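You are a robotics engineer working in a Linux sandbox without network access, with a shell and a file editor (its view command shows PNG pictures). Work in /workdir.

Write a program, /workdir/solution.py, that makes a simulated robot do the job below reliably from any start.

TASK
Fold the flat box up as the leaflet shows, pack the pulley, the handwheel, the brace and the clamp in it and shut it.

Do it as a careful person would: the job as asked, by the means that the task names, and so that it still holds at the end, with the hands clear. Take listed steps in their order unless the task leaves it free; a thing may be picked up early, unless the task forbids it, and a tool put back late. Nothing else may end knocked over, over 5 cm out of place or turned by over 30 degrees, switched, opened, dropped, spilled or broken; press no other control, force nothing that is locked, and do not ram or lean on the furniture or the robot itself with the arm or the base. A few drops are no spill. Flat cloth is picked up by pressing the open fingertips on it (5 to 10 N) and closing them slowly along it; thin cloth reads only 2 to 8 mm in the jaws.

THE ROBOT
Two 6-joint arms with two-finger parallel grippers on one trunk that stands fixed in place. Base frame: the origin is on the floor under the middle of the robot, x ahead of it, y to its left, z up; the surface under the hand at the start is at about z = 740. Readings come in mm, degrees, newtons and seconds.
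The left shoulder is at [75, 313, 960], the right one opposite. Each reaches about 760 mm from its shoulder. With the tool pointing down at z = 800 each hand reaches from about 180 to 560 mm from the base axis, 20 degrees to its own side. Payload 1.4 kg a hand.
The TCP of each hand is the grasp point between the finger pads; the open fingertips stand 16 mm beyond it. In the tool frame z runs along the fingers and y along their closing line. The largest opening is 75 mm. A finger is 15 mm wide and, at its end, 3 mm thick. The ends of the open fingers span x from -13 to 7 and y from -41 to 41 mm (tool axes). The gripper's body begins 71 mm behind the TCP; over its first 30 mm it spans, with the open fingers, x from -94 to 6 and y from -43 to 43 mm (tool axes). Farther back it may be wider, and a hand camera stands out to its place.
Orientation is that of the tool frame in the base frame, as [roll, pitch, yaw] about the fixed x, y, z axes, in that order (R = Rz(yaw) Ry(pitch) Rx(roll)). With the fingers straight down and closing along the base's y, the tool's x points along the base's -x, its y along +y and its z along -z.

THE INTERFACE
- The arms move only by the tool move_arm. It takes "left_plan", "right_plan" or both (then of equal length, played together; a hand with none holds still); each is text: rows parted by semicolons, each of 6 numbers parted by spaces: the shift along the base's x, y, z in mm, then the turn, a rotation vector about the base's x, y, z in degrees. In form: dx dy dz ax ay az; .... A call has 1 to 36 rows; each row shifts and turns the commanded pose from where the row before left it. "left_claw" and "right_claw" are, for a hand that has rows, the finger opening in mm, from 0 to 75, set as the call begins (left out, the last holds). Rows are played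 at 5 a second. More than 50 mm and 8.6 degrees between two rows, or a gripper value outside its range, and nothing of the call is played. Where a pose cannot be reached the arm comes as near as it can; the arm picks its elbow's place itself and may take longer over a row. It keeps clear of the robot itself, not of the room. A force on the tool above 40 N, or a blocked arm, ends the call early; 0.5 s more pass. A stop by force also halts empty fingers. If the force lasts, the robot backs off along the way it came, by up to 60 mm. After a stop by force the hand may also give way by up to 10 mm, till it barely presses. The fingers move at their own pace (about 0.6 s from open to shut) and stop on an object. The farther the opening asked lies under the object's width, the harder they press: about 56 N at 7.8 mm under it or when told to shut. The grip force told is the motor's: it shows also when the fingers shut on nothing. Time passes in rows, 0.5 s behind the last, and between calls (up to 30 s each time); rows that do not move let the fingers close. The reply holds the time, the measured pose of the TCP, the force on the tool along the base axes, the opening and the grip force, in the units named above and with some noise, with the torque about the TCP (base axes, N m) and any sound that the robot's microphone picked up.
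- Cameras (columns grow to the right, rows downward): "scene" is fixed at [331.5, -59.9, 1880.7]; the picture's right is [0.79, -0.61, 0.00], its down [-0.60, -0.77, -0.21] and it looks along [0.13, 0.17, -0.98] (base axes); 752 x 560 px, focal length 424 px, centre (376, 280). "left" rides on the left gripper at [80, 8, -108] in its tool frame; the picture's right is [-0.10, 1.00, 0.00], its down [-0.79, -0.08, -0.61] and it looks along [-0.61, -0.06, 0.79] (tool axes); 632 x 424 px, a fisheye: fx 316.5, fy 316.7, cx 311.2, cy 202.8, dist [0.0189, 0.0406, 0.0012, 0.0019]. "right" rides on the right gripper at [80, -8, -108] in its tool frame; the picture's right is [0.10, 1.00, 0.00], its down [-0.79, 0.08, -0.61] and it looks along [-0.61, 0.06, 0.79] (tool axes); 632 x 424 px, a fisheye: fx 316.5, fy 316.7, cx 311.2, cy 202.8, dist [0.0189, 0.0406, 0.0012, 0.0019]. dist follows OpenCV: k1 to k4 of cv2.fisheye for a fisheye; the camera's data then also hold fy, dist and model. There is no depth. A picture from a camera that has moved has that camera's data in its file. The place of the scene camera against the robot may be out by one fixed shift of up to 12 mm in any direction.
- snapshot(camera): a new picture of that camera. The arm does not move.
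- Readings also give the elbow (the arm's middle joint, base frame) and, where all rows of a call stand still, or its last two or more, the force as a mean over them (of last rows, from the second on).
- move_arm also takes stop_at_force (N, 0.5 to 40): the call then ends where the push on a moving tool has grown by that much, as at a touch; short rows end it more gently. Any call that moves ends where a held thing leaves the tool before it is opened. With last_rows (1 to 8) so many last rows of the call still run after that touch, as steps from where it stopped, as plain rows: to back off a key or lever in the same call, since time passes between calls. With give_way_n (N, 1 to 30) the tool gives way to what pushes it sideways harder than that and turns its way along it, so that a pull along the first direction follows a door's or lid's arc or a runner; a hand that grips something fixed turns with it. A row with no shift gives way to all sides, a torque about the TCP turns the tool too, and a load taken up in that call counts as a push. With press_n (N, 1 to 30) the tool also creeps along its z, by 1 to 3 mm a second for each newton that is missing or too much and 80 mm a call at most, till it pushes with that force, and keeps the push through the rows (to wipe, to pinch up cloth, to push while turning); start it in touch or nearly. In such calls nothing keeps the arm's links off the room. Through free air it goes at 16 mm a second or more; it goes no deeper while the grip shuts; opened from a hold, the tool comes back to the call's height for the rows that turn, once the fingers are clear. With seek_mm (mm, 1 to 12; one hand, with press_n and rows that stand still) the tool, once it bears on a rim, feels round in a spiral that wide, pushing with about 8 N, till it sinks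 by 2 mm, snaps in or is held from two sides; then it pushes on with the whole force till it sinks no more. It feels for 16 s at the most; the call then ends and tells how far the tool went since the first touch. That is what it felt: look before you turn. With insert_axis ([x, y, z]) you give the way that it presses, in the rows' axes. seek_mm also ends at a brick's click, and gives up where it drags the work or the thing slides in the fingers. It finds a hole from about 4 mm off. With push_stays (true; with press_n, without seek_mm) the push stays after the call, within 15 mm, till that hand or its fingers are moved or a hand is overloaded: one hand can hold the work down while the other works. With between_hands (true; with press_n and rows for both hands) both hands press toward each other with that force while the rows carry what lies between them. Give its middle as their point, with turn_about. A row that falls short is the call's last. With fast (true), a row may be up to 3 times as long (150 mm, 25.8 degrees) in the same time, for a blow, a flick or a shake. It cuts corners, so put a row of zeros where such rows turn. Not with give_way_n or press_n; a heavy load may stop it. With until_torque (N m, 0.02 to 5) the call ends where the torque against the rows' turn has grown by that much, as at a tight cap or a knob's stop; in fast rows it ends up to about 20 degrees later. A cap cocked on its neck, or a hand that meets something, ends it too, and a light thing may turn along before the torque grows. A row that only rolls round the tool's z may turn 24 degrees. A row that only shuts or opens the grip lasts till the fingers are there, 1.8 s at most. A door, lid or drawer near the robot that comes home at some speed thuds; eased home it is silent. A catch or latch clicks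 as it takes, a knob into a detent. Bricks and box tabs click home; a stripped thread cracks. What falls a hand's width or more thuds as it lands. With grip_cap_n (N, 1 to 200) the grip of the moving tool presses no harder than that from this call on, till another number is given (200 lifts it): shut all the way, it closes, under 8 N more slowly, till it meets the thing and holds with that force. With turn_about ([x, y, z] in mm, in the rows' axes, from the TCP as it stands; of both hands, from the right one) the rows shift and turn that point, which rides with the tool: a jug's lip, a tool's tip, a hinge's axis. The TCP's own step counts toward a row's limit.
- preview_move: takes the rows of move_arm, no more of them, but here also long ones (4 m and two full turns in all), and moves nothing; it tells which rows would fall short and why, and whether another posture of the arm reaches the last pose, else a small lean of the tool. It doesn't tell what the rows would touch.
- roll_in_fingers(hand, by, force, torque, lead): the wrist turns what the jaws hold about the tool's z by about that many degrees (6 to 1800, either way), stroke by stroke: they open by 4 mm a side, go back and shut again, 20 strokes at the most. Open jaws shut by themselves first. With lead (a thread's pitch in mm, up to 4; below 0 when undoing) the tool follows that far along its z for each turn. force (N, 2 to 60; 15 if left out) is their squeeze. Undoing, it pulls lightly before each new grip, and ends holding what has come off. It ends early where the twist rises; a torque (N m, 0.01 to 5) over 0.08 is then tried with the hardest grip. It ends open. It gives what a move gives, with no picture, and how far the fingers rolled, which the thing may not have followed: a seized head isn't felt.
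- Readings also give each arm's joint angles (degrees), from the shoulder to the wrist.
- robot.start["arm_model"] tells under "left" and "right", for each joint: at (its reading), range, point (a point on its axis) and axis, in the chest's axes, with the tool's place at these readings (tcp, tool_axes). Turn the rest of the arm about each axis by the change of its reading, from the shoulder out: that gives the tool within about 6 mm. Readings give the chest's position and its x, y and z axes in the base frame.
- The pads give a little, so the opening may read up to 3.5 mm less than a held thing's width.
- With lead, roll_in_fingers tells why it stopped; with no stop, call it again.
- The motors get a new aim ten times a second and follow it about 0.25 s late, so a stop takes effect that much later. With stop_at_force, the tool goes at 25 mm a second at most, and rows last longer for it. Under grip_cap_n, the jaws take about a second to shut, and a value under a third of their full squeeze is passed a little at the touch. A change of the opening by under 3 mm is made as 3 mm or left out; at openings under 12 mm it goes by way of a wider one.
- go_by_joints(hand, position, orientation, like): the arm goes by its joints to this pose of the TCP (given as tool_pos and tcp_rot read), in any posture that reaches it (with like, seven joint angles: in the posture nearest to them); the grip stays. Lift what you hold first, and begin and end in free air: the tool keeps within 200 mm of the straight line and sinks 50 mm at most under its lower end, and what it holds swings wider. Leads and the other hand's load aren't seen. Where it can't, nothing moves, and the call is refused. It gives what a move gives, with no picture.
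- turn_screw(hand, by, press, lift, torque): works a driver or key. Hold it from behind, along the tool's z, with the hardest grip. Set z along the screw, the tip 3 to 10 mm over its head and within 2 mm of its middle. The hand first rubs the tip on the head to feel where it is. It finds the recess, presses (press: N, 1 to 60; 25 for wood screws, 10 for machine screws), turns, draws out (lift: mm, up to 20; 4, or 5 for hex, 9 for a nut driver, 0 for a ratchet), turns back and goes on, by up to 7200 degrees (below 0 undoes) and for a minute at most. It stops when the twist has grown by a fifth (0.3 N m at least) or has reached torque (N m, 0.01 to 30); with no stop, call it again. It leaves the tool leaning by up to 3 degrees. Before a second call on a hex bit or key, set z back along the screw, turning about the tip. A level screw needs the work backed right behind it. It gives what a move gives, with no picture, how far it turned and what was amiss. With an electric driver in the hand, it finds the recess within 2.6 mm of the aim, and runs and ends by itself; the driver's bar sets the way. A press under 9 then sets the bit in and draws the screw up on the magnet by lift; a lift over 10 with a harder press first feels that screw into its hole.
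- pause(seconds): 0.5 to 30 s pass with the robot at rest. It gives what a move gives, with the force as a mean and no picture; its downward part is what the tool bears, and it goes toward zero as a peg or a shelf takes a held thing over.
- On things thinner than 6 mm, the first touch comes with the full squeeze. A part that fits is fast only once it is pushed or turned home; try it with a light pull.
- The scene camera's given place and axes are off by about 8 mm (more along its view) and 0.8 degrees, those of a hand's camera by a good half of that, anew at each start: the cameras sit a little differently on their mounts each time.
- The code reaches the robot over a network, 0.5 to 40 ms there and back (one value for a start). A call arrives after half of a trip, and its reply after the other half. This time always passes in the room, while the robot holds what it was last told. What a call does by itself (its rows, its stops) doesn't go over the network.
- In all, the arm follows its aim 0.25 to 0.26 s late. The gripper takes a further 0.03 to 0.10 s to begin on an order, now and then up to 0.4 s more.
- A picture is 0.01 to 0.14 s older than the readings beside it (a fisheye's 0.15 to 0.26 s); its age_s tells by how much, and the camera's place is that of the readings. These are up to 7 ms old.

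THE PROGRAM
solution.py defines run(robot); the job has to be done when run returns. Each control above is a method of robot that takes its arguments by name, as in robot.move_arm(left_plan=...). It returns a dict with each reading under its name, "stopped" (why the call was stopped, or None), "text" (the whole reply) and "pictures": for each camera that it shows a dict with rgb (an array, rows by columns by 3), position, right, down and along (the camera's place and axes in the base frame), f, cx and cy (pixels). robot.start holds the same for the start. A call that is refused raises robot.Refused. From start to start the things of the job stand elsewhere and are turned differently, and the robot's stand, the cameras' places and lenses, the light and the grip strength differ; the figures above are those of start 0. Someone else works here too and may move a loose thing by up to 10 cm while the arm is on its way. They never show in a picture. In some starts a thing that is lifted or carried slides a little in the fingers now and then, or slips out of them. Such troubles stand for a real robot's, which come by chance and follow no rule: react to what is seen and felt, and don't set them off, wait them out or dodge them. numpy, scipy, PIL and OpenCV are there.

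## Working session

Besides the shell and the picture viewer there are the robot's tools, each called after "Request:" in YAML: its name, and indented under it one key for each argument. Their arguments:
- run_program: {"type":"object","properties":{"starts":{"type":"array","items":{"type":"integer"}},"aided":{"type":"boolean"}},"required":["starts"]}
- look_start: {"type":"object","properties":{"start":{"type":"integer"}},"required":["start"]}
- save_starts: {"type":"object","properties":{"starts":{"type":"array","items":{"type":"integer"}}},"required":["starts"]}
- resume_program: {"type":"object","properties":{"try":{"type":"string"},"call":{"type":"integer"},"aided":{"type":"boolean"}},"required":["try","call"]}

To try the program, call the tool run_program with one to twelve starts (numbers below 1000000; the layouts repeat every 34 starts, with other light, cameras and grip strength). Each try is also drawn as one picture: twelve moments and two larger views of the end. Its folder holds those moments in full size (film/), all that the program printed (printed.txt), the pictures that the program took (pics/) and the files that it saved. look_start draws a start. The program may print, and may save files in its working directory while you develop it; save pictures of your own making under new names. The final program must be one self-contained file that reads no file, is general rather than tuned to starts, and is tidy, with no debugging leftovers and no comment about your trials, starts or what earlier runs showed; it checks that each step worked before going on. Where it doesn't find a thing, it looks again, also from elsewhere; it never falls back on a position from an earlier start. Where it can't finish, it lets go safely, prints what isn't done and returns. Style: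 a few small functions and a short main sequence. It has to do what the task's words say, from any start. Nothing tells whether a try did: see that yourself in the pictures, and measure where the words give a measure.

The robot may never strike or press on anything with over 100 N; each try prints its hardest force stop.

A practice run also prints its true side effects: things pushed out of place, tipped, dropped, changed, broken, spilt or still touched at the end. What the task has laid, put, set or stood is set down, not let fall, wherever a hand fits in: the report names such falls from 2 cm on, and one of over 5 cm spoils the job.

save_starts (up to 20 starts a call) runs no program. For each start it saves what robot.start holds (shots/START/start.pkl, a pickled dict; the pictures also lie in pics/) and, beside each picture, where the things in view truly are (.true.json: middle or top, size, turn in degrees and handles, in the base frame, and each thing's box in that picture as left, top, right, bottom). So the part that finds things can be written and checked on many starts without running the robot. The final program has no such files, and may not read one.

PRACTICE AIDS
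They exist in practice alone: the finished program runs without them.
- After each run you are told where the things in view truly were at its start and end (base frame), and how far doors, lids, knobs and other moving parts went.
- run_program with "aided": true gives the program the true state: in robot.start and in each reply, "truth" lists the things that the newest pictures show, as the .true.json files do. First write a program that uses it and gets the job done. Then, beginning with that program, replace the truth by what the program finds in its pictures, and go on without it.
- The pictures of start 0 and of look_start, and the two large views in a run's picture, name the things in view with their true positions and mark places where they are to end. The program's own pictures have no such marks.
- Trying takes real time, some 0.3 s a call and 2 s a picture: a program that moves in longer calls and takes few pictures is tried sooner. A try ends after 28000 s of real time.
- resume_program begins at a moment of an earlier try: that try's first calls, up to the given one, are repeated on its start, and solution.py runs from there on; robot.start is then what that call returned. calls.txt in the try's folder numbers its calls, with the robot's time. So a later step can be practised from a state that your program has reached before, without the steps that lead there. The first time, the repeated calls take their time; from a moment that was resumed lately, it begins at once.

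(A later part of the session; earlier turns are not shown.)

Request:
run_program:
  starts: [2000,2001,2002,2003,2004,2005,2006,2007,2008,2009,2010,2011]
  aided: false

```text
start 2000: the program ran to its end; ended at 1199 s after 509 calls; force stops 0; side effects: none; picture: runs/128_start2000/film.png
truly, at the start (base frame, mm): flat box middle [358.0, -179.0, 741.0], turned 148.0 degrees; pulley middle [515.0, 178.0, 753.0], turned 134.0 degrees; flat box inside top [357.0, -181.0, 743.0], turned 148.0 degrees; handwheel middle [461.0, 235.0, 753.0], turned 144.0 degrees; brace middle [459.0, 124.0, 753.0], turned 126.0 degrees; clamp middle [405.0, 181.0, 753.0], turned 159.0 degrees; flat box right side middle [256.0, -115.0, 741.0], turned to 0.0 degrees (shut 90.0, open 0.0); flat box right front ear middle [315.0, -22.0, 741.0], turned to -0.0 degrees (shut 90.0, open 0.0); flat box front wall middle [416.0, -88.0, 741.0], turned to -0.0 degrees (shut 90.0, open 0.0); order tray middle [460.0, 180.0, 745.0], turned 134.0 degrees; flat box wall top middle [431.0, -65.0, 741.0], turned to -0.0 degrees (shut 90.0, open 0.0); flat box right back ear middle [199.0, -206.0, 741.0], turned to 0.0 degrees (shut 90.0, open 0.0); flat box inner wall middle [445.0, -42.0, 741.0], turned to -0.0 degrees (shut 90.0, open 0.0); flat box back wall middle [300.0, -271.0, 741.0], turned to -0.0 degrees (shut 90.0, open 0.0); flat box left side middle [460.0, -244.0, 741.0], turned to 0.0 degrees (shut 90.0, open 0.0); flat box left front ear middle [519.0, -151.0, 741.0], turned to -0.0 degrees (shut 90.0, open 0.0)
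truly, at the end (base frame, mm): flat box middle [363.0, -76.0, 741.0], turned 179.0 degrees; pulley middle [406.0, -107.0, 752.0], turned 57.0 degrees; flat box inside top [363.0, -77.0, 743.0], turned 179.0 degrees; handwheel middle [324.0, -104.0, 752.0], turned 88.0 degrees; brace middle [322.0, -36.0, 752.0], turned 90.0 degrees; clamp middle [408.0, -47.0, 752.0], turned 88.0 degrees; folded teal t-shirt middle [411.0, -791.0, 771.0], turned -89.0 degrees; fan carrier middle [586.0, 489.0, 764.0], turned 0.0 degrees; flat box right back ear middle [292.0, -156.0, 766.0], turned to 89.4 degrees (shut 90.0, open 0.0); folded teal t-shirt middle [419.0, -787.0, 750.0], turned -91.0 degrees; flat box back wall middle [362.0, -161.0, 766.0], turned to 87.5 degrees (shut 90.0, open 0.0); order tray middle [460.0, 180.0, 745.0], turned 134.0 degrees; flat box right lid wing middle [270.0, -79.0, 768.0], turned to 89.9 degrees (shut 90.0, open 0.0)
truly, parts that move: flat box right side turns from 90 (shut) to 0 (open) degrees: 0 at the start, 0 to 136.1 on the way, 89.7 at the end; flat box right front ear turns from 90 (shut) to 0 (open) degrees: -0 at the start, -3.2 to 145.3 on the way, 89.6 at the end; flat box front wall turns from 90 (shut) to 0 (open) degrees: -0 at the start, -0.2 to 90.7 on the way, 89.4 at the end; flat box wall top turns from 90 (shut) to 0 (open) degrees: -0 at the start, -0.3 to 97.5 on the way, 91.5 at the end; flat box right back ear turns from 90 (shut) to 0 (open) degrees: 0 at the start, -3.2 to 154 on the way, 89.4 at the end; flat box inner wall turns from 90 (shut) to 0 (open) degrees: -0 at the start, -0 to 110.7 on the way, 87.7 at the end; flat box back wall turns from 90 (shut) to 0 (open) degrees: -0 at the start, -1.1 to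 90.5 on the way, 87.5 at the end; flat box left side turns from 90 (shut) to 0 (open) degrees: 0 at the start, 0 to 136.6 on the way, 89.7 at the end

start 2001: the program ran to its end; ended at 1375 s after 585 calls; force stops 0; side effects: none; picture: runs/128_start2001/film.png
truly, at the start (base frame, mm): flat box middle [499.0, -370.0, 742.0], turned -5.0 degrees; pulley middle [408.0, 158.0, 753.0], turned 152.0 degrees; flat box inside top [499.0, -368.0, 744.0], turned -5.0 degrees; handwheel middle [339.0, 195.0, 753.0], turned 162.0 degrees; brace middle [372.0, 89.0, 753.0], turned 144.0 degrees; clamp middle [303.0, 126.0, 753.0], turned 177.0 degrees; order tray middle [355.0, 142.0, 745.0], turned 152.0 degrees; flat box left back ear middle [389.0, -251.0, 742.0], turned to -0.0 degrees (shut 90.0, open 0.0); flat box left lid wing middle [409.0, -146.0, 742.0], turned to 0.0 degrees (shut 90.0, open 0.0); flat box left side middle [379.0, -359.0, 742.0], turned to 0.0 degrees (shut 90.0, open 0.0); flat box back wall middle [509.0, -262.0, 743.0], turned to -0.2 degrees (shut 90.0, open 0.0); flat box lid middle [519.0, -160.0, 742.0], turned to -0.0 degrees (shut 90.0, open 0.0); flat box lid flap middle [528.0, -62.0, 742.0], turned to -0.0 degrees (shut 90.0, open 0.0); flat box left front ear middle [368.0, -468.0, 742.0], turned to 0.1 degrees (shut 90.0, open 0.0); flat box right lid wing middle [629.0, -167.0, 743.0], turned to -0.0 degrees (shut 90.0, open 0.0); flat box right back ear middle [629.0, -274.0, 743.0], turned to 0.1 degrees (shut 90.0, open 0.0)
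truly, at the end (base frame, mm): flat box middle [357.0, -87.0, 741.0], turned 179.0 degrees; pulley middle [401.0, -120.0, 752.0], turned 87.0 degrees; flat box inside top [356.0, -89.0, 743.0], turned 179.0 degrees; handwheel middle [315.0, -118.0, 752.0], turned 91.0 degrees; brace middle [314.0, -54.0, 752.0], turned 89.0 degrees; clamp middle [400.0, -63.0, 752.0], turned 89.0 degrees; flat box right back ear middle [286.0, -167.0, 766.0], turned to 89.5 degrees (shut 90.0, open 0.0); fan carrier middle [586.0, 439.0, 764.0], turned 0.0 degrees; flat box back wall middle [355.0, -173.0, 766.0], turned to 87.5 degrees (shut 90.0, open 0.0); folded teal t-shirt middle [411.0, -841.0, 771.0], turned -89.0 degrees; folded teal t-shirt middle [419.0, -837.0, 750.0], turned -91.0 degrees; order tray middle [356.0, 142.0, 745.0], turned 152.0 degrees; flat box right lid wing middle [264.0, -91.0, 768.0], turned to 89.9 degrees (shut 90.0, open 0.0)
truly, parts that move: flat box left back ear turns from 90 (shut) to 0 (open) degrees: -0 at the start, -6.1 to 153.6 on the way, 89.5 at the end; flat box left lid wing turns from 90 (shut) to 0 (open) degrees: 0 at the start, 0 to 152.5 on the way, 90.4 at the end; flat box left side turns from 90 (shut) to 0 (open) degrees: 0 at the start, 0 to 137.5 on the way, 89.6 at the end; flat box back wall turns from 90 (shut) to 0 (open) degrees: -0.2 at the start, -1.3 to 90.5 on the way, 87.5 at the end; flat box lid turns from 90 (shut) to 0 (open) degrees: -0 at the start, -0.6 to 94.9 on the way, 94.9 at the end; flat box lid flap turns from 90 (shut) to 0 (open) degrees: -0 at the start, -11.6 to 121.9 on the way, 84.8 at the end; flat box left front ear turns from 90 (shut) to 0 (open) degrees: 0.1 at the start, -6.1 to 145.6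 on the way, 89.6 at the end; flat box right lid wing turns from 90 (shut) to 0 (open) degrees: -0 at the start, -0 to 151.6 on the way, 89.9 at the end

start 2002: the program ran to its end; ended at 1177 s after 503 calls; force stops 0; side effects: none; picture: runs/128_start2002/film.png
truly, at the start (base frame, mm): flat box middle [486.0, -251.0, 742.0], turned -177.0 degrees; pulley middle [490.0, 118.0, 753.0], turned 40.0 degrees; flat box inside top [486.0, -253.0, 744.0], turned -177.0 degrees; handwheel middle [550.0, 168.0, 753.0], turned 50.0 degrees; brace middle [440.0, 177.0, 753.0], turned 32.0 degrees; clamp middle [500.0, 228.0, 753.0], turned 65.0 degrees; flat box right front ear middle [360.0, -148.0, 742.0], turned to -0.0 degrees (shut 90.0, open 0.0); flat box right side middle [365.0, -258.0, 742.0], turned to 0.0 degrees (shut 90.0, open 0.0); flat box wall top middle [478.0, -116.0, 742.0], turned to -0.0 degrees (shut 90.0, open 0.0); flat box front wall middle [480.0, -143.0, 742.0], turned to -0.0 degrees (shut 90.0, open 0.0); flat box inner wall middle [477.0, -89.0, 742.0], turned to -0.0 degrees (shut 90.0, open 0.0); flat box right back ear middle [372.0, -366.0, 742.0], turned to 0.0 degrees (shut 90.0, open 0.0); fan carrier middle [586.0, 489.0, 764.0], turned 0.0 degrees; flat box back wall middle [492.0, -360.0, 742.0], turned to -0.0 degrees (shut 90.0, open 0.0); flat box left front ear middle [600.0, -135.0, 743.0], turned to -0.0 degrees (shut 90.0, open 0.0); flat box left side middle [606.0, -245.0, 743.0], turned to 0.1 degrees (shut 90.0, open 0.0)
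truly, at the end (base frame, mm): flat box middle [357.0, -73.0, 741.0], turned 178.0 degrees; pulley middle [399.0, -107.0, 752.0], turned -24.0 degrees; flat box inside top [357.0, -75.0, 743.0], turned 178.0 degrees; handwheel middle [315.0, -107.0, 752.0], turned -32.0 degrees; brace middle [314.0, -40.0, 752.0], turned -3.0 degrees; clamp middle [399.0, -46.0, 752.0], turned -93.0 degrees; folded teal t-shirt middle [411.0, -791.0, 771.0], turned -89.0 degrees; fan carrier middle [586.0, 489.0, 764.0], turned 0.0 degrees; folded teal t-shirt middle [419.0, -787.0, 750.0], turned -91.0 degrees; flat box right back ear middle [285.0, -152.0, 766.0], turned to 90.0 degrees (shut 90.0, open 0.0); flat box back wall middle [354.0, -158.0, 766.0], turned to 87.9 degrees (shut 90.0, open 0.0); order tray middle [495.0, 172.0, 745.0], turned 40.0 degrees
truly, parts that move: flat box right front ear turns from 90 (shut) to 0 (open) degrees: -0 at the start, -7.6 to 145.4 on the way, 89.6 at the end; flat box right side turns from 90 (shut) to 0 (open) degrees: 0 at the start, 0 to 138.2 on the way, 89.6 at the end; flat box wall top turns from 90 (shut) to 0 (open) degrees: -0 at the start, -0.2 to 97 on the way, 90.4 at the end; flat box front wall turns from 90 (shut) to 0 (open) degrees: -0 at the start, -0.7 to 90.7 on the way, 89.4 at the end; flat box inner wall turns from 90 (shut) to 0 (open) degrees: -0 at the start, -0 to 109.4 on the way, 88.7 at the end; flat box right back ear turns from 90 (shut) to 0 (open) degrees: 0 at the start, -7.6 to 153.5 on the way, 90 at the end; flat box back wall turns from 90 (shut) to 0 (open) degrees: -0 at the start, -0.7 to 90.5 on the way, 87.9 at the end; flat box left front ear turns from 90 (shut) to 0 (open) degrees: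 -0 at the start, -0.2 to 146.1 on the way, 89.6 at the end

start 2003: the program ran to its end; ended at 1203 s after 501 calls; force stops 1, the hardest at 54 N; side effects: none; picture: runs/128_start2003/film.png
truly, at the start (base frame, mm): flat box middle [379.0, -100.0, 741.0], turned 162.0 degrees; pulley middle [329.0, 195.0, 753.0], turned -9.0 degrees; flat box inside top [378.0, -102.0, 743.0], turned 162.0 degrees; handwheel middle [406.0, 182.0, 753.0], turned 1.0 degrees; brace middle [341.0, 272.0, 753.0], turned -17.0 degrees; clamp middle [418.0, 259.0, 753.0], turned 16.0 degrees; flat box right side middle [264.0, -64.0, 741.0], turned to 0.0 degrees (shut 90.0, open 0.0); flat box right front ear middle [297.0, 41.0, 741.0], turned to -0.0 degrees (shut 90.0, open 0.0); flat box right back ear middle [231.0, -166.0, 741.0], turned to 0.0 degrees (shut 90.0, open 0.0); flat box front wall middle [411.0, 3.0, 741.0], turned to -0.0 degrees (shut 90.0, open 0.0); order tray middle [373.0, 227.0, 745.0], turned -9.0 degrees; flat box back wall middle [346.0, -203.0, 741.0], turned to -0.0 degrees (shut 90.0, open 0.0); flat box wall top middle [419.0, 29.0, 741.0], turned to -0.0 degrees (shut 90.0, open 0.0); flat box inner wall middle [428.0, 55.0, 741.0], turned to 0.0 degrees (shut 90.0, open 0.0); flat box right lid wing middle [209.0, -271.0, 741.0], turned to 0.0 degrees (shut 90.0, open 0.0); flat box left side middle [494.0, -136.0, 741.0], turned to 0.0 degrees (shut 90.0, open 0.0)
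truly, at the end (base frame, mm): flat box middle [364.0, -78.0, 741.0], turned 178.0 degrees; pulley middle [404.0, -112.0, 752.0], turned -60.0 degrees; flat box inside top [364.0, -80.0, 743.0], turned 178.0 degrees; handwheel middle [321.0, -107.0, 752.0], turned -91.0 degrees; brace middle [321.0, -59.0, 752.0], turned -89.0 degrees; clamp middle [408.0, -53.0, 752.0], turned -94.0 degrees; folded teal t-shirt middle [411.0, -691.0, 771.0], turned -89.0 degrees; folded teal t-shirt middle [420.0, -687.0, 750.0], turned -91.0 degrees; order tray middle [374.0, 227.0, 745.0], turned -9.0 degrees; fan carrier middle [586.0, 589.0, 764.0], turned 0.0 degrees; flat box right back ear middle [291.0, -157.0, 766.0], turned to 89.4 degrees (shut 90.0, open 0.0); flat box back wall middle [361.0, -163.0, 766.0], turned to 88.1 degrees (shut 90.0, open 0.0)
truly, parts that move: flat box right side turns from 90 (shut) to 0 (open) degrees: 0 at the start, 0 to 137.3 on the way, 89.6 at the end; flat box right front ear turns from 90 (shut) to 0 (open) degrees: -0 at the start, -5.7 to 145.4 on the way, 89.6 at the end; flat box right back ear turns from 90 (shut) to 0 (open) degrees: 0 at the start, -5.7 to 154.1 on the way, 89.4 at the end; flat box front wall turns from 90 (shut) to 0 (open) degrees: -0 at the start, -0.2 to 90.7 on the way, 89.4 at the end; flat box back wall turns from 90 (shut) to 0 (open) degrees: -0 at the start, -1.1 to 90.5 on the way, 88.1 at the end; flat box wall top turns from 90 (shut) to 0 (open) degrees: -0 at the start, -0.2 to 97.3 on the way, 90.4 at the end; flat box inner wall turns from 90 (shut) to 0 (open) degrees: 0 at the start, 0 to 111.1 on the way, 88.7 at the end; flat box right lid wing turns from 90 (shut) to 0 (open) degrees: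 0 at the start, 0 to 151.6 on the way, 90 at the end
pack pulley: a hand has met something

start 2004: the program ran to its end; ended at 1291 s after 540 calls; force stops 0; side effects: none; picture: runs/128_start2004/film.png
truly, at the start (base frame, mm): flat box middle [429.0, -92.0, 741.0], turned -71.0 degrees; pulley middle [426.0, 138.0, 753.0], turned 51.0 degrees; flat box inside top [431.0, -91.0, 743.0], turned -71.0 degrees; handwheel middle [475.0, 199.0, 753.0], turned 61.0 degrees; brace middle [365.0, 187.0, 753.0], turned 43.0 degrees; clamp middle [414.0, 248.0, 753.0], turned 76.0 degrees; flat box front wall middle [327.0, -127.0, 742.0], turned to -0.0 degrees (shut 90.0, open 0.0); flat box left front ear middle [287.0, -13.0, 742.0], turned to 0.0 degrees (shut 90.0, open 0.0); flat box wall top middle [301.0, -135.0, 741.0], turned to 0.0 degrees (shut 90.0, open 0.0); flat box inner wall middle [275.0, -144.0, 741.0], turned to 0.0 degrees (shut 90.0, open 0.0); order tray middle [420.0, 193.0, 745.0], turned 51.0 degrees; flat box left side middle [391.0, 22.0, 742.0], turned to 0.0 degrees (shut 90.0, open 0.0); flat box right front ear middle [364.0, -241.0, 742.0], turned to -0.0 degrees (shut 90.0, open 0.0); flat box right side middle [468.0, -206.0, 742.0], turned to 0.0 degrees (shut 90.0, open 0.0); flat box back wall middle [532.0, -57.0, 742.0], turned to 0.3 degrees (shut 90.0, open 0.0); flat box left back ear middle [493.0, 57.0, 741.0], turned to 0.0 degrees (shut 90.0, open 0.0)
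truly, at the end (base frame, mm): flat box middle [356.0, -80.0, 741.0], turned 178.0 degrees; pulley middle [398.0, -113.0, 752.0], turned -13.0 degrees; flat box inside top [356.0, -82.0, 743.0], turned 178.0 degrees; handwheel middle [315.0, -109.0, 752.0], turned -33.0 degrees; brace middle [314.0, -42.0, 752.0], turned -2.0 degrees; clamp middle [399.0, -59.0, 752.0], turned -92.0 degrees; folded teal t-shirt middle [461.0, -741.0, 771.0], turned -89.0 degrees; folded teal t-shirt middle [469.0, -737.0, 750.0], turned -91.0 degrees; flat box right back ear middle [283.0, -158.0, 766.0], turned to 89.9 degrees (shut 90.0, open 0.0); order tray middle [420.0, 193.0, 745.0], turned 51.0 degrees; flat box back wall middle [353.0, -165.0, 766.0], turned to 87.6 degrees (shut 90.0, open 0.0); fan carrier middle [636.0, 539.0, 764.0], turned 0.0 degrees
truly, parts that move: flat box front wall turns from 90 (shut) to 0 (open) degrees: -0 at the start, -0.7 to 90.7 on the way, 89.4 at the end; flat box left front ear turns from 90 (shut) to 0 (open) degrees: 0 at the start, -4.7 to 145.4 on the way, 89.6 at the end; flat box wall top turns from 90 (shut) to 0 (open) degrees: 0 at the start, -0.3 to 96.9 on the way, 89.1 at the end; flat box inner wall turns from 90 (shut) to 0 (open) degrees: 0 at the start, 0 to 111.2 on the way, 90 at the end; flat box left side turns from 90 (shut) to 0 (open) degrees: 0 at the start, -0.1 to 136.8 on the way, 89.6 at the end; flat box right front ear turns from 90 (shut) to 0 (open) degrees: -0 at the start, -4.5 to 145.2 on the way, 89.6 at the end; flat box right side turns from 90 (shut) to 0 (open) degrees: 0 at the start, 0 to 136.7 on the way, 89.6 at the end; flat box back wall turns from 90 (shut) to 0 (open) degrees: 0.3 at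 the start, -0.8 to 90.5 on the way, 87.6 at the end

start 2005: the program ran to its end; ended at 1213 s after 512 calls; force stops 0; side effects: bed towel was pushed out of place; picture: runs/128_start2005/film.png
truly, at the start (base frame, mm): flat box middle [465.0, -278.0, 743.0], turned -173.0 degrees; pulley middle [322.0, 182.0, 753.0], turned -167.0 degrees; flat box inside top [465.0, -280.0, 744.0], turned -173.0 degrees; handwheel middle [246.0, 164.0, 753.0], turned -157.0 degrees; brace middle [340.0, 106.0, 753.0], turned -175.0 degrees; clamp middle [264.0, 88.0, 753.0], turned -142.0 degrees; order tray middle [293.0, 135.0, 745.0], turned -167.0 degrees; flat box right front ear middle [331.0, -185.0, 742.0], turned to -0.0 degrees (shut 90.0, open 0.0); flat box inner wall middle [444.0, -117.0, 742.0], turned to -0.0 degrees (shut 90.0, open 0.0); flat box wall top middle [447.0, -144.0, 742.0], turned to -0.0 degrees (shut 90.0, open 0.0); flat box front wall middle [451.0, -171.0, 743.0], turned to -0.0 degrees (shut 90.0, open 0.0); flat box right side middle [345.0, -294.0, 742.0], turned to 0.0 degrees (shut 90.0, open 0.0); flat box left front ear middle [570.0, -154.0, 744.0], turned to -0.0 degrees (shut 90.0, open 0.0); flat box right back ear middle [359.0, -400.0, 742.0], turned to -0.0 degrees (shut 90.0, open 0.0); flat box back wall middle [478.0, -386.0, 742.0], turned to -0.1 degrees (shut 90.0, open 0.0); flat box left side middle [584.0, -263.0, 744.0], turned to 0.6 degrees (shut 90.0, open 0.0)
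truly, at the end (base frame, mm): flat box middle [363.0, -74.0, 741.0], turned -179.0 degrees; pulley middle [408.0, -104.0, 752.0], turned 130.0 degrees; flat box inside top [363.0, -75.0, 743.0], turned -179.0 degrees; handwheel middle [321.0, -109.0, 752.0], turned -149.0 degrees; brace middle [317.0, -42.0, 752.0], turned 92.0 degrees; clamp middle [405.0, -46.0, 752.0], turned -88.0 degrees; fan carrier middle [536.0, 489.0, 764.0], turned 0.0 degrees; folded teal t-shirt middle [361.0, -791.0, 771.0], turned -89.0 degrees; folded teal t-shirt middle [369.0, -787.0, 750.0], turned -91.0 degrees; flat box right back ear middle [295.0, -156.0, 766.0], turned to 89.5 degrees (shut 90.0, open 0.0); flat box back wall middle [364.0, -159.0, 766.0], turned to 87.5 degrees (shut 90.0, open 0.0); order tray middle [293.0, 135.0, 745.0], turned -167.0 degrees; flat box right lid wing middle [271.0, -80.0, 768.0], turned to 90.2 degrees (shut 90.0, open 0.0); flat box right side middle [266.0, -75.0, 766.0], turned to 89.7 degrees (shut 90.0, open 0.0); flat box lid middle [363.0, -81.0, 786.0], turned to 94.9 degrees (shut 90.0, open 0.0)
truly, parts that move: flat box right front ear turns from 90 (shut) to 0 (open) degrees: -0 at the start, -3.6 to 145.3 on the way, 89.6 at the end; flat box inner wall turns from 90 (shut) to 0 (open) degrees: -0 at the start, -0 to 108.9 on the way, 89.1 at the end; flat box wall top turns from 90 (shut) to 0 (open) degrees: -0 at the start, -0.3 to 96.9 on the way, 90.1 at the end; flat box front wall turns from 90 (shut) to 0 (open) degrees: -0 at the start, -0.5 to 90.7 on the way, 89.4 at the end; flat box right side turns from 90 (shut) to 0 (open) degrees: 0 at the start, 0 to 136 on the way, 89.7 at the end; flat box left front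 ear turns from 90 (shut) to 0 (open) degrees: -0 at the start, -1.3 to 146.1 on the way, 89.6 at the end; flat box right back ear turns from 90 (shut) to 0 (open) degrees: -0 at the start, -3.5 to 153.2 on the way, 89.5 at the end; flat box back wall turns from 90 (shut) to 0 (open) degrees: -0.1 at the start, -0.6 to 90.5 on the way, 87.5 at the end

start 2006: the program ran to its end; ended at 1217 s after 517 calls; force stops 0; side effects: none; picture: runs/128_start2006/film.png
truly, at the start (base frame, mm): flat box middle [519.0, -166.0, 741.0], turned 138.0 degrees; pulley middle [596.0, 177.0, 753.0], turned 166.0 degrees; flat box inside top [518.0, -167.0, 743.0], turned 138.0 degrees; handwheel middle [520.0, 195.0, 753.0], turned 176.0 degrees; brace middle [578.0, 101.0, 753.0], turned 158.0 degrees; clamp middle [502.0, 119.0, 753.0], turned -169.0 degrees; flat box right back ear middle [358.0, -164.0, 741.0], turned to 0.0 degrees (shut 90.0, open 0.0); flat box right side middle [430.0, -84.0, 741.0], turned to 0.0 degrees (shut 90.0, open 0.0); flat box right lid wing middle [293.0, -250.0, 741.0], turned to 0.0 degrees (shut 90.0, open 0.0); flat box right front ear middle [504.0, -3.0, 741.0], turned to -0.0 degrees (shut 90.0, open 0.0); flat box back wall middle [446.0, -246.0, 741.0], turned to -0.0 degrees (shut 90.0, open 0.0); flat box lid middle [377.0, -322.0, 741.0], turned to 0.0 degrees (shut 90.0, open 0.0); flat box front wall middle [592.0, -86.0, 741.0], turned to -0.0 degrees (shut 90.0, open 0.0); flat box wall top middle [611.0, -65.0, 741.0], turned to 0.0 degrees (shut 90.0, open 0.0); flat box inner wall middle [629.0, -46.0, 741.0], turned to 0.0 degrees (shut 90.0, open 0.0); flat box lid flap middle [310.0,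 -394.0, 741.0], turned to 0.0 degrees (shut 90.0, open 0.0)
truly, at the end (base frame, mm): flat box middle [357.0, -75.0, 741.0], turned 180.0 degrees; pulley middle [398.0, -105.0, 752.0], turned 87.0 degrees; flat box inside top [357.0, -77.0, 743.0], turned 180.0 degrees; handwheel middle [314.0, -107.0, 752.0], turned 91.0 degrees; brace middle [313.0, -41.0, 752.0], turned 89.0 degrees; clamp middle [399.0, -50.0, 752.0], turned 89.0 degrees; flat box right back ear middle [287.0, -156.0, 766.0], turned to 89.8 degrees (shut 90.0, open 0.0); flat box back wall middle [357.0, -160.0, 766.0], turned to 87.5 degrees (shut 90.0, open 0.0); folded teal t-shirt middle [461.0, -791.0, 771.0], turned -89.0 degrees; folded teal t-shirt middle [470.0, -787.0, 750.0], turned -91.0 degrees; fan carrier middle [636.0, 489.0, 764.0], turned 0.0 degrees
truly, parts that move: flat box right back ear turns from 90 (shut) to 0 (open) degrees: 0 at the start, -4.5 to 153 on the way, 89.8 at the end; flat box right side turns from 90 (shut) to 0 (open) degrees: 0 at the start, 0 to 136.7 on the way, 89.7 at the end; flat box right lid wing turns from 90 (shut) to 0 (open) degrees: 0 at the start, -0.2 to 151.3 on the way, 89.9 at the end; flat box right front ear turns from 90 (shut) to 0 (open) degrees: -0 at the start, -4.5 to 145.2 on the way, 89.6 at the end; flat box back wall turns from 90 (shut) to 0 (open) degrees: -0 at the start, -0.8 to 90.5 on the way, 87.5 at the end; flat box lid turns from 90 (shut) to 0 (open) degrees: 0 at the start, -0.6 to 94.9 on the way, 94.8 at the end; flat box front wall turns from 90 (shut) to 0 (open) degrees: -0 at the start, -0.2 to 90.7 on the way, 89.4 at the end; flat box wall top turns from 90 (shut) to 0 (open) degrees: 0 at the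 start, -0.3 to 96.9 on the way, 90.2 at the end

start 2007: the program ran to its end; ended at 1223 s after 515 calls; force stops 0; side effects: none; picture: runs/128_start2007/film.png
truly, at the start (base frame, mm): flat box middle [436.0, -255.0, 741.0], turned -149.0 degrees; pulley middle [416.0, 106.0, 753.0], turned -110.0 degrees; flat box inside top [437.0, -256.0, 743.0], turned -149.0 degrees; handwheel middle [389.0, 33.0, 753.0], turned -100.0 degrees; brace middle [489.0, 79.0, 753.0], turned -118.0 degrees; clamp middle [462.0, 6.0, 753.0], turned -85.0 degrees; flat box front wall middle [381.0, -162.0, 741.0], turned to -0.0 degrees (shut 90.0, open 0.0); flat box wall top middle [367.0, -138.0, 741.0], turned to -0.0 degrees (shut 90.0, open 0.0); flat box right front ear middle [276.0, -222.0, 741.0], turned to -0.0 degrees (shut 90.0, open 0.0); flat box inner wall middle [353.0, -115.0, 741.0], turned to 0.0 degrees (shut 90.0, open 0.0); flat box right side middle [333.0, -317.0, 741.0], turned to 0.0 degrees (shut 90.0, open 0.0); order tray middle [439.0, 56.0, 745.0], turned -110.0 degrees; flat box left front ear middle [483.0, -99.0, 741.0], turned to -0.0 degrees (shut 90.0, open 0.0); flat box left side middle [540.0, -193.0, 741.0], turned to 0.0 degrees (shut 90.0, open 0.0); flat box back wall middle [492.0, -348.0, 741.0], turned to -0.0 degrees (shut 90.0, open 0.0); flat box right back ear middle [388.0, -409.0, 741.0], turned to 0.0 degrees (shut 90.0, open 0.0)
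truly, at the end (base frame, mm): flat box middle [362.0, -158.0, 741.0], turned 179.0 degrees; pulley middle [406.0, -191.0, 752.0], turned -174.0 degrees; flat box inside top [362.0, -160.0, 743.0], turned 179.0 degrees; handwheel middle [321.0, -192.0, 752.0], turned -150.0 degrees; brace middle [320.0, -146.0, 752.0], turned -180.0 degrees; clamp middle [404.0, -136.0, 752.0], turned -89.0 degrees; flat box right back ear middle [291.0, -238.0, 766.0], turned to 89.4 degrees (shut 90.0, open 0.0); flat box back wall middle [361.0, -243.0, 766.0], turned to 87.5 degrees (shut 90.0, open 0.0); flat box right lid wing middle [270.0, -161.0, 768.0], turned to 89.5 degrees (shut 90.0, open 0.0); flat box lid middle [362.0, -165.0, 787.0], turned to 94.3 degrees (shut 90.0, open 0.0); flat box right side middle [265.0, -157.0, 766.0], turned to 89.6 degrees (shut 90.0, open 0.0); fan carrier middle [636.0, 439.0, 764.0], turned 0.0 degrees; flat box left side middle [459.0, -159.0, 766.0], turned to 89.6 degrees (shut 90.0, open 0.0); folded teal t-shirt middle [461.0, -841.0, 771.0], turned -89.0 degrees; folded teal t-shirt middle [469.0, -837.0, 750.0], turned -91.0 degrees
truly, parts that move: flat box front wall turns from 90 (shut) to 0 (open) degrees: -0 at the start, -0.1 to 90.6 on the way, 89.4 at the end; flat box wall top turns from 90 (shut) to 0 (open) degrees: -0 at the start, -0.3 to 97.4 on the way, 91.4 at the end; flat box right front ear turns from 90 (shut) to 0 (open) degrees: -0 at the start, -3 to 145.2 on the way, 89.6 at the end; flat box inner wall turns from 90 (shut) to 0 (open) degrees: 0 at the start, 0 to 108.9 on the way, 87.7 at the end; flat box right side turns from 90 (shut) to 0 (open) degrees: 0 at the start, 0 to 136 on the way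, 89.6 at the end; flat box left front ear turns from 90 (shut) to 0 (open) degrees: -0 at the start, -7.8 to 145.5 on the way, 89.6 at the end; flat box left side turns from 90 (shut) to 0 (open) degrees: 0 at the start, 0 to 138.3 on the way, 89.6 at the end; flat box back wall turns from 90 (shut) to 0 (open) degrees: -0 at the start, -0.7 to 90.5 on the way, 87.5 at the end

start 2008: the program ran to its end; ended at 1197 s after 503 calls; force stops 0; side effects: none; picture: runs/128_start2008/film.png
truly, at the start (base frame, mm): flat box middle [381.0, -256.0, 741.0], turned -140.0 degrees; pulley middle [374.0, 225.0, 753.0], turned 180.0 degrees; flat box inside top [382.0, -257.0, 743.0], turned -140.0 degrees; handwheel middle [296.0, 225.0, 753.0], turned -170.0 degrees; brace middle [374.0, 147.0, 753.0], turned 172.0 degrees; clamp middle [296.0, 147.0, 753.0], turned -155.0 degrees; order tray middle [335.0, 186.0, 745.0], turned 180.0 degrees; flat box wall top middle [293.0, -152.0, 741.0], turned to -0.0 degrees (shut 90.0, open 0.0); flat box front wall middle [311.0, -173.0, 741.0], turned to -0.0 degrees (shut 90.0, open 0.0); flat box inner wall middle [276.0, -131.0, 741.0], turned to -0.0 degrees (shut 90.0, open 0.0); flat box left front ear middle [402.0, -94.0, 741.0], turned to -0.0 degrees (shut 90.0, open 0.0); flat box right front ear middle [218.0, -249.0, 741.0], turned to -0.0 degrees (shut 90.0, open 0.0); flat box left side middle [473.0, -178.0, 741.0], turned to 0.0 degrees (shut 90.0, open 0.0); flat box right side middle [288.0, -333.0, 741.0], turned to 0.0 degrees (shut 90.0, open 0.0); flat box back wall middle [450.0, -339.0, 741.0], turned to -0.0 degrees (shut 90.0, open 0.0); flat box left back ear middle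 [542.0, -261.0, 741.0], turned to 0.0 degrees (shut 90.0, open 0.0)
truly, at the end (base frame, mm): flat box middle [368.0, -81.0, 741.0], turned -180.0 degrees; pulley middle [410.0, -112.0, 752.0], turned 102.0 degrees; flat box inside top [368.0, -82.0, 743.0], turned -180.0 degrees; handwheel middle [327.0, -116.0, 752.0], turned 150.0 degrees; brace middle [322.0, -47.0, 752.0], turned 91.0 degrees; clamp middle [410.0, -56.0, 752.0], turned 91.0 degrees; fan carrier middle [536.0, 489.0, 764.0], turned 0.0 degrees; folded teal t-shirt middle [361.0, -791.0, 771.0], turned -89.0 degrees; folded teal t-shirt middle [369.0, -787.0, 750.0], turned -91.0 degrees; flat box right back ear middle [298.0, -162.0, 766.0], turned to 89.9 degrees (shut 90.0, open 0.0); order tray middle [335.0, 186.0, 745.0], turned 180.0 degrees; flat box back wall middle [368.0, -166.0, 766.0], turned to 87.6 degrees (shut 90.0, open 0.0); flat box right lid wing middle [276.0, -86.0, 768.0], turned to 90.2 degrees (shut 90.0, open 0.0); flat box right side middle [271.0, -81.0, 766.0], turned to 89.7 degrees (shut 90.0, open 0.0); flat box lid middle [368.0, -88.0, 786.0], turned to 94.8 degrees (shut 90.0, open 0.0)
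truly, parts that move: flat box wall top turns from 90 (shut) to 0 (open) degrees: -0 at the start, -0.3 to 96.9 on the way, 90.5 at the end; flat box front wall turns from 90 (shut) to 0 (open) degrees: -0 at the start, -0.8 to 90.7 on the way, 89.4 at the end; flat box inner wall turns from 90 (shut) to 0 (open) degrees: -0 at the start, -0 to 104 on the way, 88.7 at the end; flat box left front ear turns from 90 (shut) to 0 (open) degrees: -0 at the start, -2 to 145.5 on the way, 89.6 at the end; flat box right front ear turns from 90 (shut) to 0 (open) degrees: -0 at the start, -4 to 145.3 on the way, 89.6 at the end; flat box left side turns from 90 (shut) to 0 (open) degrees: 0 at the start, 0 to 135.3 on the way, 89.6 at the end; flat box right side turns from 90 (shut) to 0 (open) degrees: 0 at the start, 0 to 136.4 on the way, 89.7 at the end; flat box back wall turns from 90 (shut) to 0 (open) degrees: -0 at the start, -0.6 to 90.5 on the way, 87.6 at the end

start 2009: the program ran to its end; ended at 1198 s after 508 calls; force stops 0; side effects: none; picture: runs/128_start2009/film.png
truly, at the start (base frame, mm): flat box middle [305.0, -141.0, 741.0], turned 159.0 degrees; pulley middle [373.0, 259.0, 753.0], turned 163.0 degrees; flat box inside top [304.0, -143.0, 743.0], turned 159.0 degrees; handwheel middle [298.0, 282.0, 753.0], turned 173.0 degrees; brace middle [350.0, 184.0, 753.0], turned 155.0 degrees; clamp middle [275.0, 207.0, 753.0], turned -172.0 degrees; flat box right front ear middle [230.0, 4.0, 741.0], turned to -0.0 degrees (shut 90.0, open 0.0); flat box front wall middle [343.0, -40.0, 741.0], turned to -0.0 degrees (shut 90.0, open 0.0); flat box wall top middle [352.0, -14.0, 741.0], turned to -0.0 degrees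 (shut 90.0, open 0.0); flat box inner wall middle [362.0, 11.0, 741.0], turned to -0.0 degrees (shut 90.0, open 0.0); flat box right side middle [192.0, -98.0, 741.0], turned to 0.0 degrees (shut 90.0, open 0.0); order tray middle [324.0, 233.0, 745.0], turned 163.0 degrees; flat box left front ear middle [456.0, -81.0, 741.0], turned to -0.0 degrees (shut 90.0, open 0.0); flat box right back ear middle [154.0, -199.0, 741.0], turned to 0.0 degrees (shut 90.0, open 0.0); flat box left side middle [417.0, -183.0, 741.0], turned to 0.0 degrees (shut 90.0, open 0.0); flat box back wall middle [266.0, -242.0, 741.0], turned to -0.0 degrees (shut 90.0, open 0.0)
truly, at the end (base frame, mm): flat box middle [356.0, -70.0, 741.0], turned 179.0 degrees; pulley middle [399.0, -98.0, 752.0], turned 84.0 degrees; flat box inside top [356.0, -72.0, 743.0], turned 179.0 degrees; handwheel middle [315.0, -99.0, 752.0], turned 29.0 degrees; brace middle [314.0, -35.0, 752.0], turned 88.0 degrees; clamp middle [400.0, -47.0, 752.0], turned 180.0 degrees; folded teal t-shirt middle [358.0, -652.0, 771.0], turned -92.0 degrees; folded teal t-shirt middle [367.0, -651.0, 750.0], turned -95.0 degrees; order tray middle [324.0, 233.0, 745.0], turned 163.0 degrees; fan carrier middle [536.0, 639.0, 764.0], turned 0.0 degrees; flat box right back ear middle [285.0, -150.0, 766.0], turned to 89.6 degrees (shut 90.0, open 0.0); flat box back wall middle [354.0, -155.0, 766.0], turned to 87.5 degrees (shut 90.0, open 0.0)
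truly, parts that move: flat box right front ear turns from 90 (shut) to 0 (open) degrees: -0 at the start, -27.9 to 145.5 on the way, 89.6 at the end; flat box front wall turns from 90 (shut) to 0 (open) degrees: -0 at the start, -0.1 to 90.7 on the way, 89.4 at the end; flat box wall top turns from 90 (shut) to 0 (open) degrees: -0 at the start, -0.3 to 97.1 on the way, 90.4 at the end; flat box inner wall turns from 90 (shut) to 0 (open) degrees: -0 at the start, -0 to 111.1 on the way, 88.8 at the end; flat box right side turns from 90 (shut) to 0 (open) degrees: 0 at the start, 0 to 146.2 on the way, 89.6 at the end; flat box left front ear turns from 90 (shut) to 0 (open) degrees: -0 at the start, -4.8 to 145.3 on the way, 89.6 at the end; flat box right back ear turns from 90 (shut) to 0 (open) degrees: 0 at the start, -27.9 to 153.3 on the way, 89.6 at the end; flat box left side turns from 90 (shut) to 0 (open) degrees: 0 at the start, 0 to 136.8 on the way, 89.6 at the end

start 2010: the program ran to its end; ended at 1373 s after 577 calls; force stops 0; side effects: none; picture: runs/128_start2010/film.png
truly, at the start (base frame, mm): flat box middle [480.0, -304.0, 742.0], turned -19.0 degrees; pulley middle [301.0, 204.0, 753.0], turned -88.0 degrees; flat box inside top [481.0, -303.0, 744.0], turned -19.0 degrees; handwheel middle [303.0, 127.0, 753.0], turned -78.0 degrees; brace middle [379.0, 207.0, 753.0], turned -96.0 degrees; clamp middle [381.0, 129.0, 753.0], turned -63.0 degrees; order tray middle [341.0, 167.0, 745.0], turned -88.0 degrees; flat box left back ear middle [401.0, -164.0, 742.0], turned to -0.0 degrees (shut 90.0, open 0.0); flat box left side middle [366.0, -266.0, 742.0], turned to 0.1 degrees (shut 90.0, open 0.0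); flat box left lid wing middle [444.0, -66.0, 742.0], turned to 0.0 degrees (shut 90.0, open 0.0); flat box back wall middle [515.0, -202.0, 742.0], turned to -0.1 degrees (shut 90.0, open 0.0); flat box left front ear middle [331.0, -370.0, 742.0], turned to 0.0 degrees (shut 90.0, open 0.0); flat box lid middle [548.0, -104.0, 742.0], turned to -0.0 degrees (shut 90.0, open 0.0); flat box front wall middle [445.0, -407.0, 742.0], turned to -0.0 degrees (shut 90.0, open 0.0); flat box wall top middle [436.0, -433.0, 742.0], turned to -0.0 degrees (shut 90.0, open 0.0); flat box lid flap middle [580.0, -11.0, 742.0], turned to -0.0 degrees (shut 90.0, open 0.0)
truly, at the end (base frame, mm): flat box middle [364.0, -76.0, 741.0], turned 179.0 degrees; pulley middle [405.0, -107.0, 752.0], turned -138.0 degrees; flat box inside top [364.0, -78.0, 743.0], turned 179.0 degrees; handwheel middle [323.0, -107.0, 752.0], turned -151.0 degrees; brace middle [320.0, -54.0, 752.0], turned 179.0 degrees; clamp middle [409.0, -53.0, 752.0], turned -92.0 degrees; fan carrier middle [586.0, 489.0, 764.0], turned 0.0 degrees; folded teal t-shirt middle [411.0, -791.0, 771.0], turned -89.0 degrees; folded teal t-shirt middle [419.0, -787.0, 750.0], turned -91.0 degrees; order tray middle [341.0, 167.0, 745.0], turned -88.0 degrees; flat box right back ear middle [293.0, -155.0, 766.0], turned to 89.9 degrees (shut 90.0, open 0.0); flat box back wall middle [363.0, -161.0, 766.0], turned to 87.5 degrees (shut 90.0, open 0.0)
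truly, parts that move: flat box left back ear turns from 90 (shut) to 0 (open) degrees: -0 at the start, -3.9 to 153.8 on the way, 89.8 at the end; flat box left side turns from 90 (shut) to 0 (open) degrees: 0.1 at the start, -0.2 to 136.2 on the way, 89.7 at the end; flat box left lid wing turns from 90 (shut) to 0 (open) degrees: 0 at the start, -0.1 to 152.5 on the way, 90.4 at the end; flat box back wall turns from 90 (shut) to 0 (open) degrees: -0.1 at the start, -1.1 to 90.5 on the way, 87.5 at the end; flat box left front ear turns from 90 (shut) to 0 (open) degrees: 0 at the start, -3.9 to 144.9 on the way, 89.6 at the end; flat box lid turns from 90 (shut) to 0 (open) degrees: -0 at the start, -0.6 to 94.8 on the way, 94.8 at the end; flat box front wall turns from 90 (shut) to 0 (open) degrees: -0 at the start, -0.6 to 90.7 on the way, 89.4 at the end; flat box wall top turns from 90 (shut) to 0 (open) degrees: -0 at the start, -0.3 to 96.9 on the way, 89.7 at the end

start 2011: the program ran to its end; ended at 1190 s after 511 calls; force stops 0; side effects: none; picture: runs/128_start2011/film.png
truly, at the start (base frame, mm): flat box middle [483.0, -30.0, 741.0], turned 174.0 degrees; pulley middle [395.0, 237.0, 753.0], turned 27.0 degrees; flat box inside top [483.0, -31.0, 743.0], turned 174.0 degrees; handwheel middle [465.0, 272.0, 753.0], turned 37.0 degrees; brace middle [360.0, 306.0, 753.0], turned 19.0 degrees; clamp middle [429.0, 342.0, 753.0], turned 52.0 degrees; flat box right side middle [363.0, -16.0, 741.0], turned to 0.0 degrees (shut 90.0, open 0.0); flat box right back ear middle [351.0, -123.0, 741.0], turned to 0.0 degrees (shut 90.0, open 0.0); flat box right front ear middle [375.0, 93.0, 741.0], turned to -0.0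 degrees (shut 90.0, open 0.0); order tray middle [412.0, 289.0, 745.0], turned 27.0 degrees; flat box right lid wing middle [349.0, -230.0, 741.0], turned to 0.0 degrees (shut 90.0, open 0.0); flat box back wall middle [471.0, -137.0, 741.0], turned to -0.0 degrees (shut 90.0, open 0.0); flat box front wall middle [495.0, 78.0, 741.0], turned to -0.0 degrees (shut 90.0, open 0.0); flat box wall top middle [498.0, 105.0, 741.0], turned to -0.0 degrees (shut 90.0, open 0.0); flat box inner wall middle [501.0, 132.0, 741.0], turned to 0.0 degrees (shut 90.0, open 0.0); flat box lid middle [459.0, -240.0, 741.0], turned to 0.0 degrees (shut 90.0, open 0.0)
truly, at the end (base frame, mm): flat box middle [351.0, -75.0, 741.0], turned 178.0 degrees; pulley middle [394.0, -111.0, 752.0], turned -53.0 degrees; flat box inside top [351.0, -77.0, 743.0], turned 178.0 degrees; handwheel middle [310.0, -105.0, 752.0], turned -31.0 degrees; brace middle [309.0, -55.0, 752.0], turned -91.0 degrees; clamp middle [396.0, -47.0, 752.0], turned -94.0 degrees; folded teal t-shirt middle [462.0, -651.0, 771.0], turned -86.0 degrees; folded teal t-shirt middle [473.0, -645.0, 750.0], turned -89.0 degrees; order tray middle [412.0, 289.0, 745.0], turned 27.0 degrees; flat box right back ear middle [279.0, -154.0, 766.0], turned to 89.5 degrees (shut 90.0, open 0.0); flat box back wall middle [348.0, -160.0, 766.0], turned to 87.5 degrees (shut 90.0, open 0.0); fan carrier middle [636.0, 639.0, 764.0], turned 0.0 degrees
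truly, parts that move: flat box right side turns from 90 (shut) to 0 (open) degrees: 0 at the start, 0 to 135.3 on the way, 89.6 at the end; flat box right back ear turns from 90 (shut) to 0 (open) degrees: 0 at the start, -2 to 153.2 on the way, 89.5 at the end; flat box right front ear turns from 90 (shut) to 0 (open) degrees: -0 at the start, -2 to 145.5 on the way, 89.6 at the end; flat box right lid wing turns from 90 (shut) to 0 (open) degrees: 0 at the start, -0.2 to 152 on the way, 90.1 at the end; flat box back wall turns from 90 (shut) to 0 (open) degrees: -0 at the start, -0.8 to 90.5 on the way, 87.5 at the end; flat box front wall turns from 90 (shut) to 0 (open) degrees: -0 at the start, -0.1 to 90.7 on the way, 89.4 at the end; flat box wall top turns from 90 (shut) to 0 (open) degrees: -0 at the start, -0.3 to 96.8 on the way, 90.4 at the end; flat box inner wall turns from 90 (shut) to 0 (open) degrees: 0 at the start, 0 to 106.3 on the way, 88.7 at the end
```

View /workdir/runs/128_start2005/film.png

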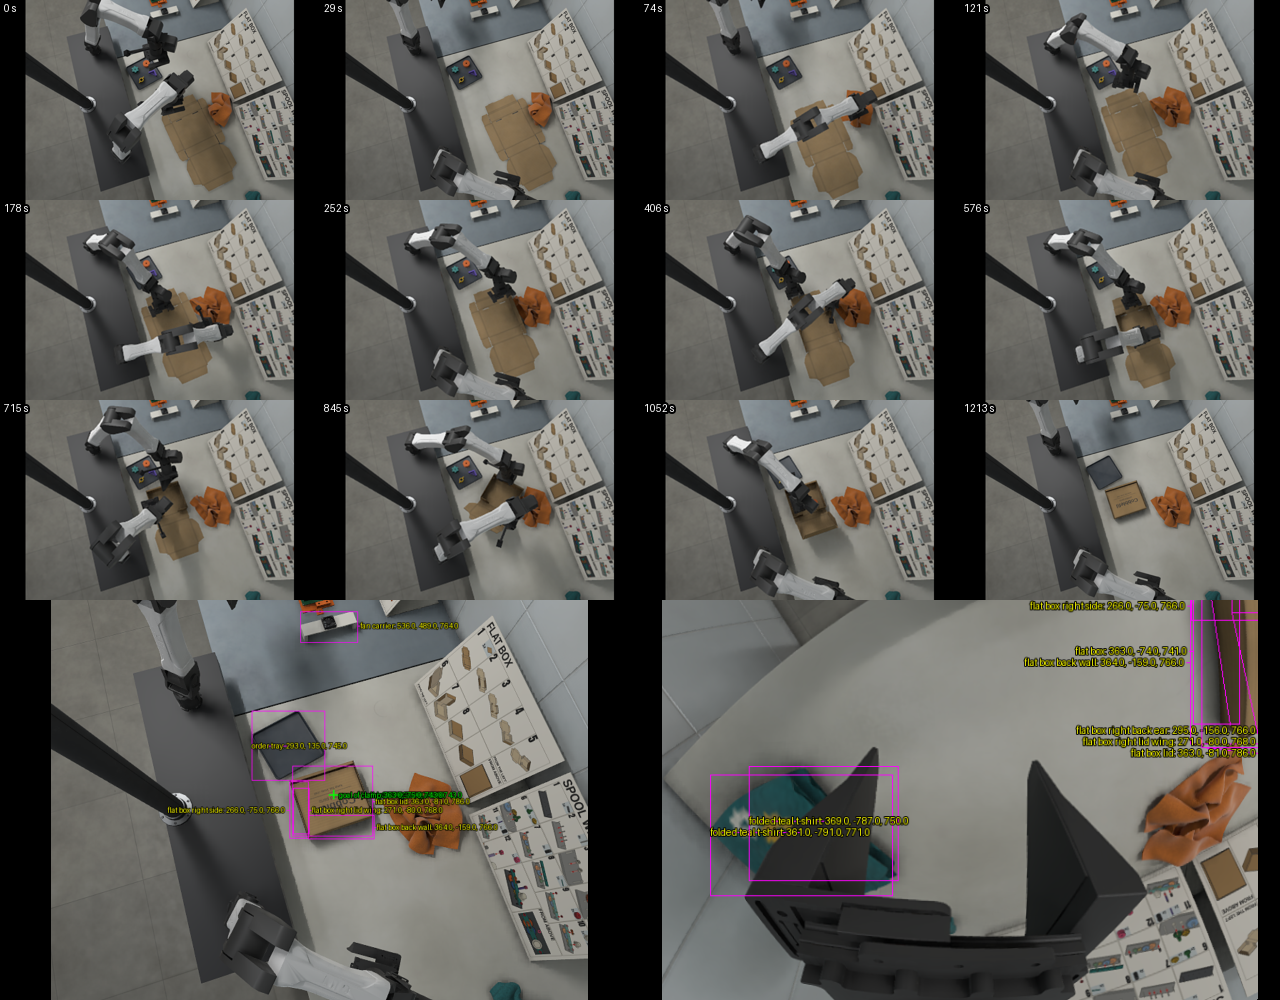

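```bash
cd /workdir; ls runs/128_start2005 runs/128_start2005/film; ls runs/128_start2005/pics | wc -l; for d in runs/128_*; do echo $d $(cat $d/printed.txt); done; grep -rl "towel" --include=*.json --include=*.txt . | head -20
```

```text
runs/128_start2005:
calls.txt
film
film.png
pics
printed.txt
solution.py

runs/128_start2005/film:
00_0s.png
01_29s.png
02_74s.png
03_121s.png
04_178s.png
05_252s.png
06_406s.png
07_576s.png
08_715s.png
09_845s.png
10_1052s.png
11_1213s.png
168
runs/128_start2000
runs/128_start2001
runs/128_start2002
runs/128_start2003 pack pulley: a hand has met something
runs/128_start2004
runs/128_start2005
runs/128_start2006
runs/128_start2007
runs/128_start2008
runs/128_start2009
runs/128_start2010
runs/128_start2011
```

```bash
cd /workdir; python3 - <<'E'
import cv2, numpy as np, glob
fs=sorted(glob.glob('runs/128_start2005/film/*.png'))
ims=[cv2.imread(f) for f in fs]
print(ims[0].shape)
out=[]
for f,im in zip(fs,ims):
    hsv=cv2.cvtColor(im,cv2.COLOR_BGR2HSV)
    h,w=im.shape[:2]
    c=im[int(h*0.3):int(h*0.85), int(w*0.42):int(w*0.9)]
    c=cv2.resize(c,None,fx=420/c.shape[1],fy=420/c.shape[1])
    cv2.putText(c,f.split('/')[-1],(3,14),0,0.5,(255,255,255),1)
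    for x in range(0,420,60): cv2.line(c,(x,0),(x,c.shape[0]),(255,255,0),1) if x in (240,300,360) else None
    out.append(c)
cv2.imwrite('view/towel.png',np.vstack([np.hstack(out[i:i+4]) for i in (0,4,8)]))
E
ls runs/128_start2005/pics | head -60; grep -n "def pull_clear" -A 40 solution.py
```

```text
(400, 640, 3)
000_left.json
000_left.png
000_right.json
000_right.png
000_scene.json
000_scene.png
004_scene.json
004_scene.png
007_right.json
007_right.png
011_right.json
011_right.png
015_right.json
015_right.png
018_scene.json
018_scene.png
019_scene.json
019_scene.png
022_right.json
022_right.png
031_right.json
031_right.png
035_right.json
035_right.png
041_right.json
041_right.png
048_right.json
048_right.png
055_right.json
055_right.png
059_right.json
059_right.png
066_right.json
066_right.png
071_left.json
071_left.png
075_left.json
075_left.png
079_left.json
079_left.png
082_left.json
082_left.png
087_right.json
087_right.png
125_right.json
125_right.png
129_right.json
129_right.png
136_right.json
136_right.png
141_left.json
141_left.png
145_right.json
145_right.png
182_right.json
182_right.png
185_right.json
185_right.png
193_right.json
193_right.png
1013:def pull_clear(job):
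1014-    """Draws the blank straight away from anything that touches it."""
1015-    here, points = job.belief.x[PLACE], footprint(job)
1016-    spots = placed(here, points)
1017-    touched = spots[room_at(job, spots) < 6]
1018-
1019-    def cost(shift):
1020-        way = np.linspace(here, here + shift, 8)
1021-        return crowding(job, way, points, 50).mean() + 200 * overhang(job, here + shift - 15 * X)
1022-    if len(touched):
1023-        shift = min((rot(Z, angle) @ X * 120 for angle in range(0, 360, 10)), key=cost)[:2]
1024-        drag(job, shift)
1025-        brush_back(job, np.array([touched.real.mean(), touched.imag.mean()]), -shift / 120)
1026-
1027-
1028-def slide(job, goal):
1029-    """Slides the flat blank on the table to a pose."""
1030-    job.home('left')
1031-    for _ in range(16):
1032-        miss = goal - job.belief.x[PLACE]
1033-        if abs(wrap(miss[2])) > 6:
1034-            shift = room_to_turn(job, goal)
1035-            if any(shift):
1036-                drag(job, shift)
1037-            else:
1038-                spin(job, wrap(miss[2]))
1039-        elif abs(miss[0]) > 12 or abs(miss[1]) > 20:
1040-            drag(job, miss[:2])
1041-        else:
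1042-            return
1043-    raise Failed('the blank does not slide into place')
1044-
1045-
1046-# ---------------------------------------------------------------- the side walls
1047-
1048-WALL = 48.2  # from a side's hinge to its edge
1049-
1050-
1051-def pin(job, x, y, force, width=75):
1052-    """Presses the card down with both left fingertips, as near to a spot as they reach; gives the touch."""
1053-    def pressed(nearer, heading):
```

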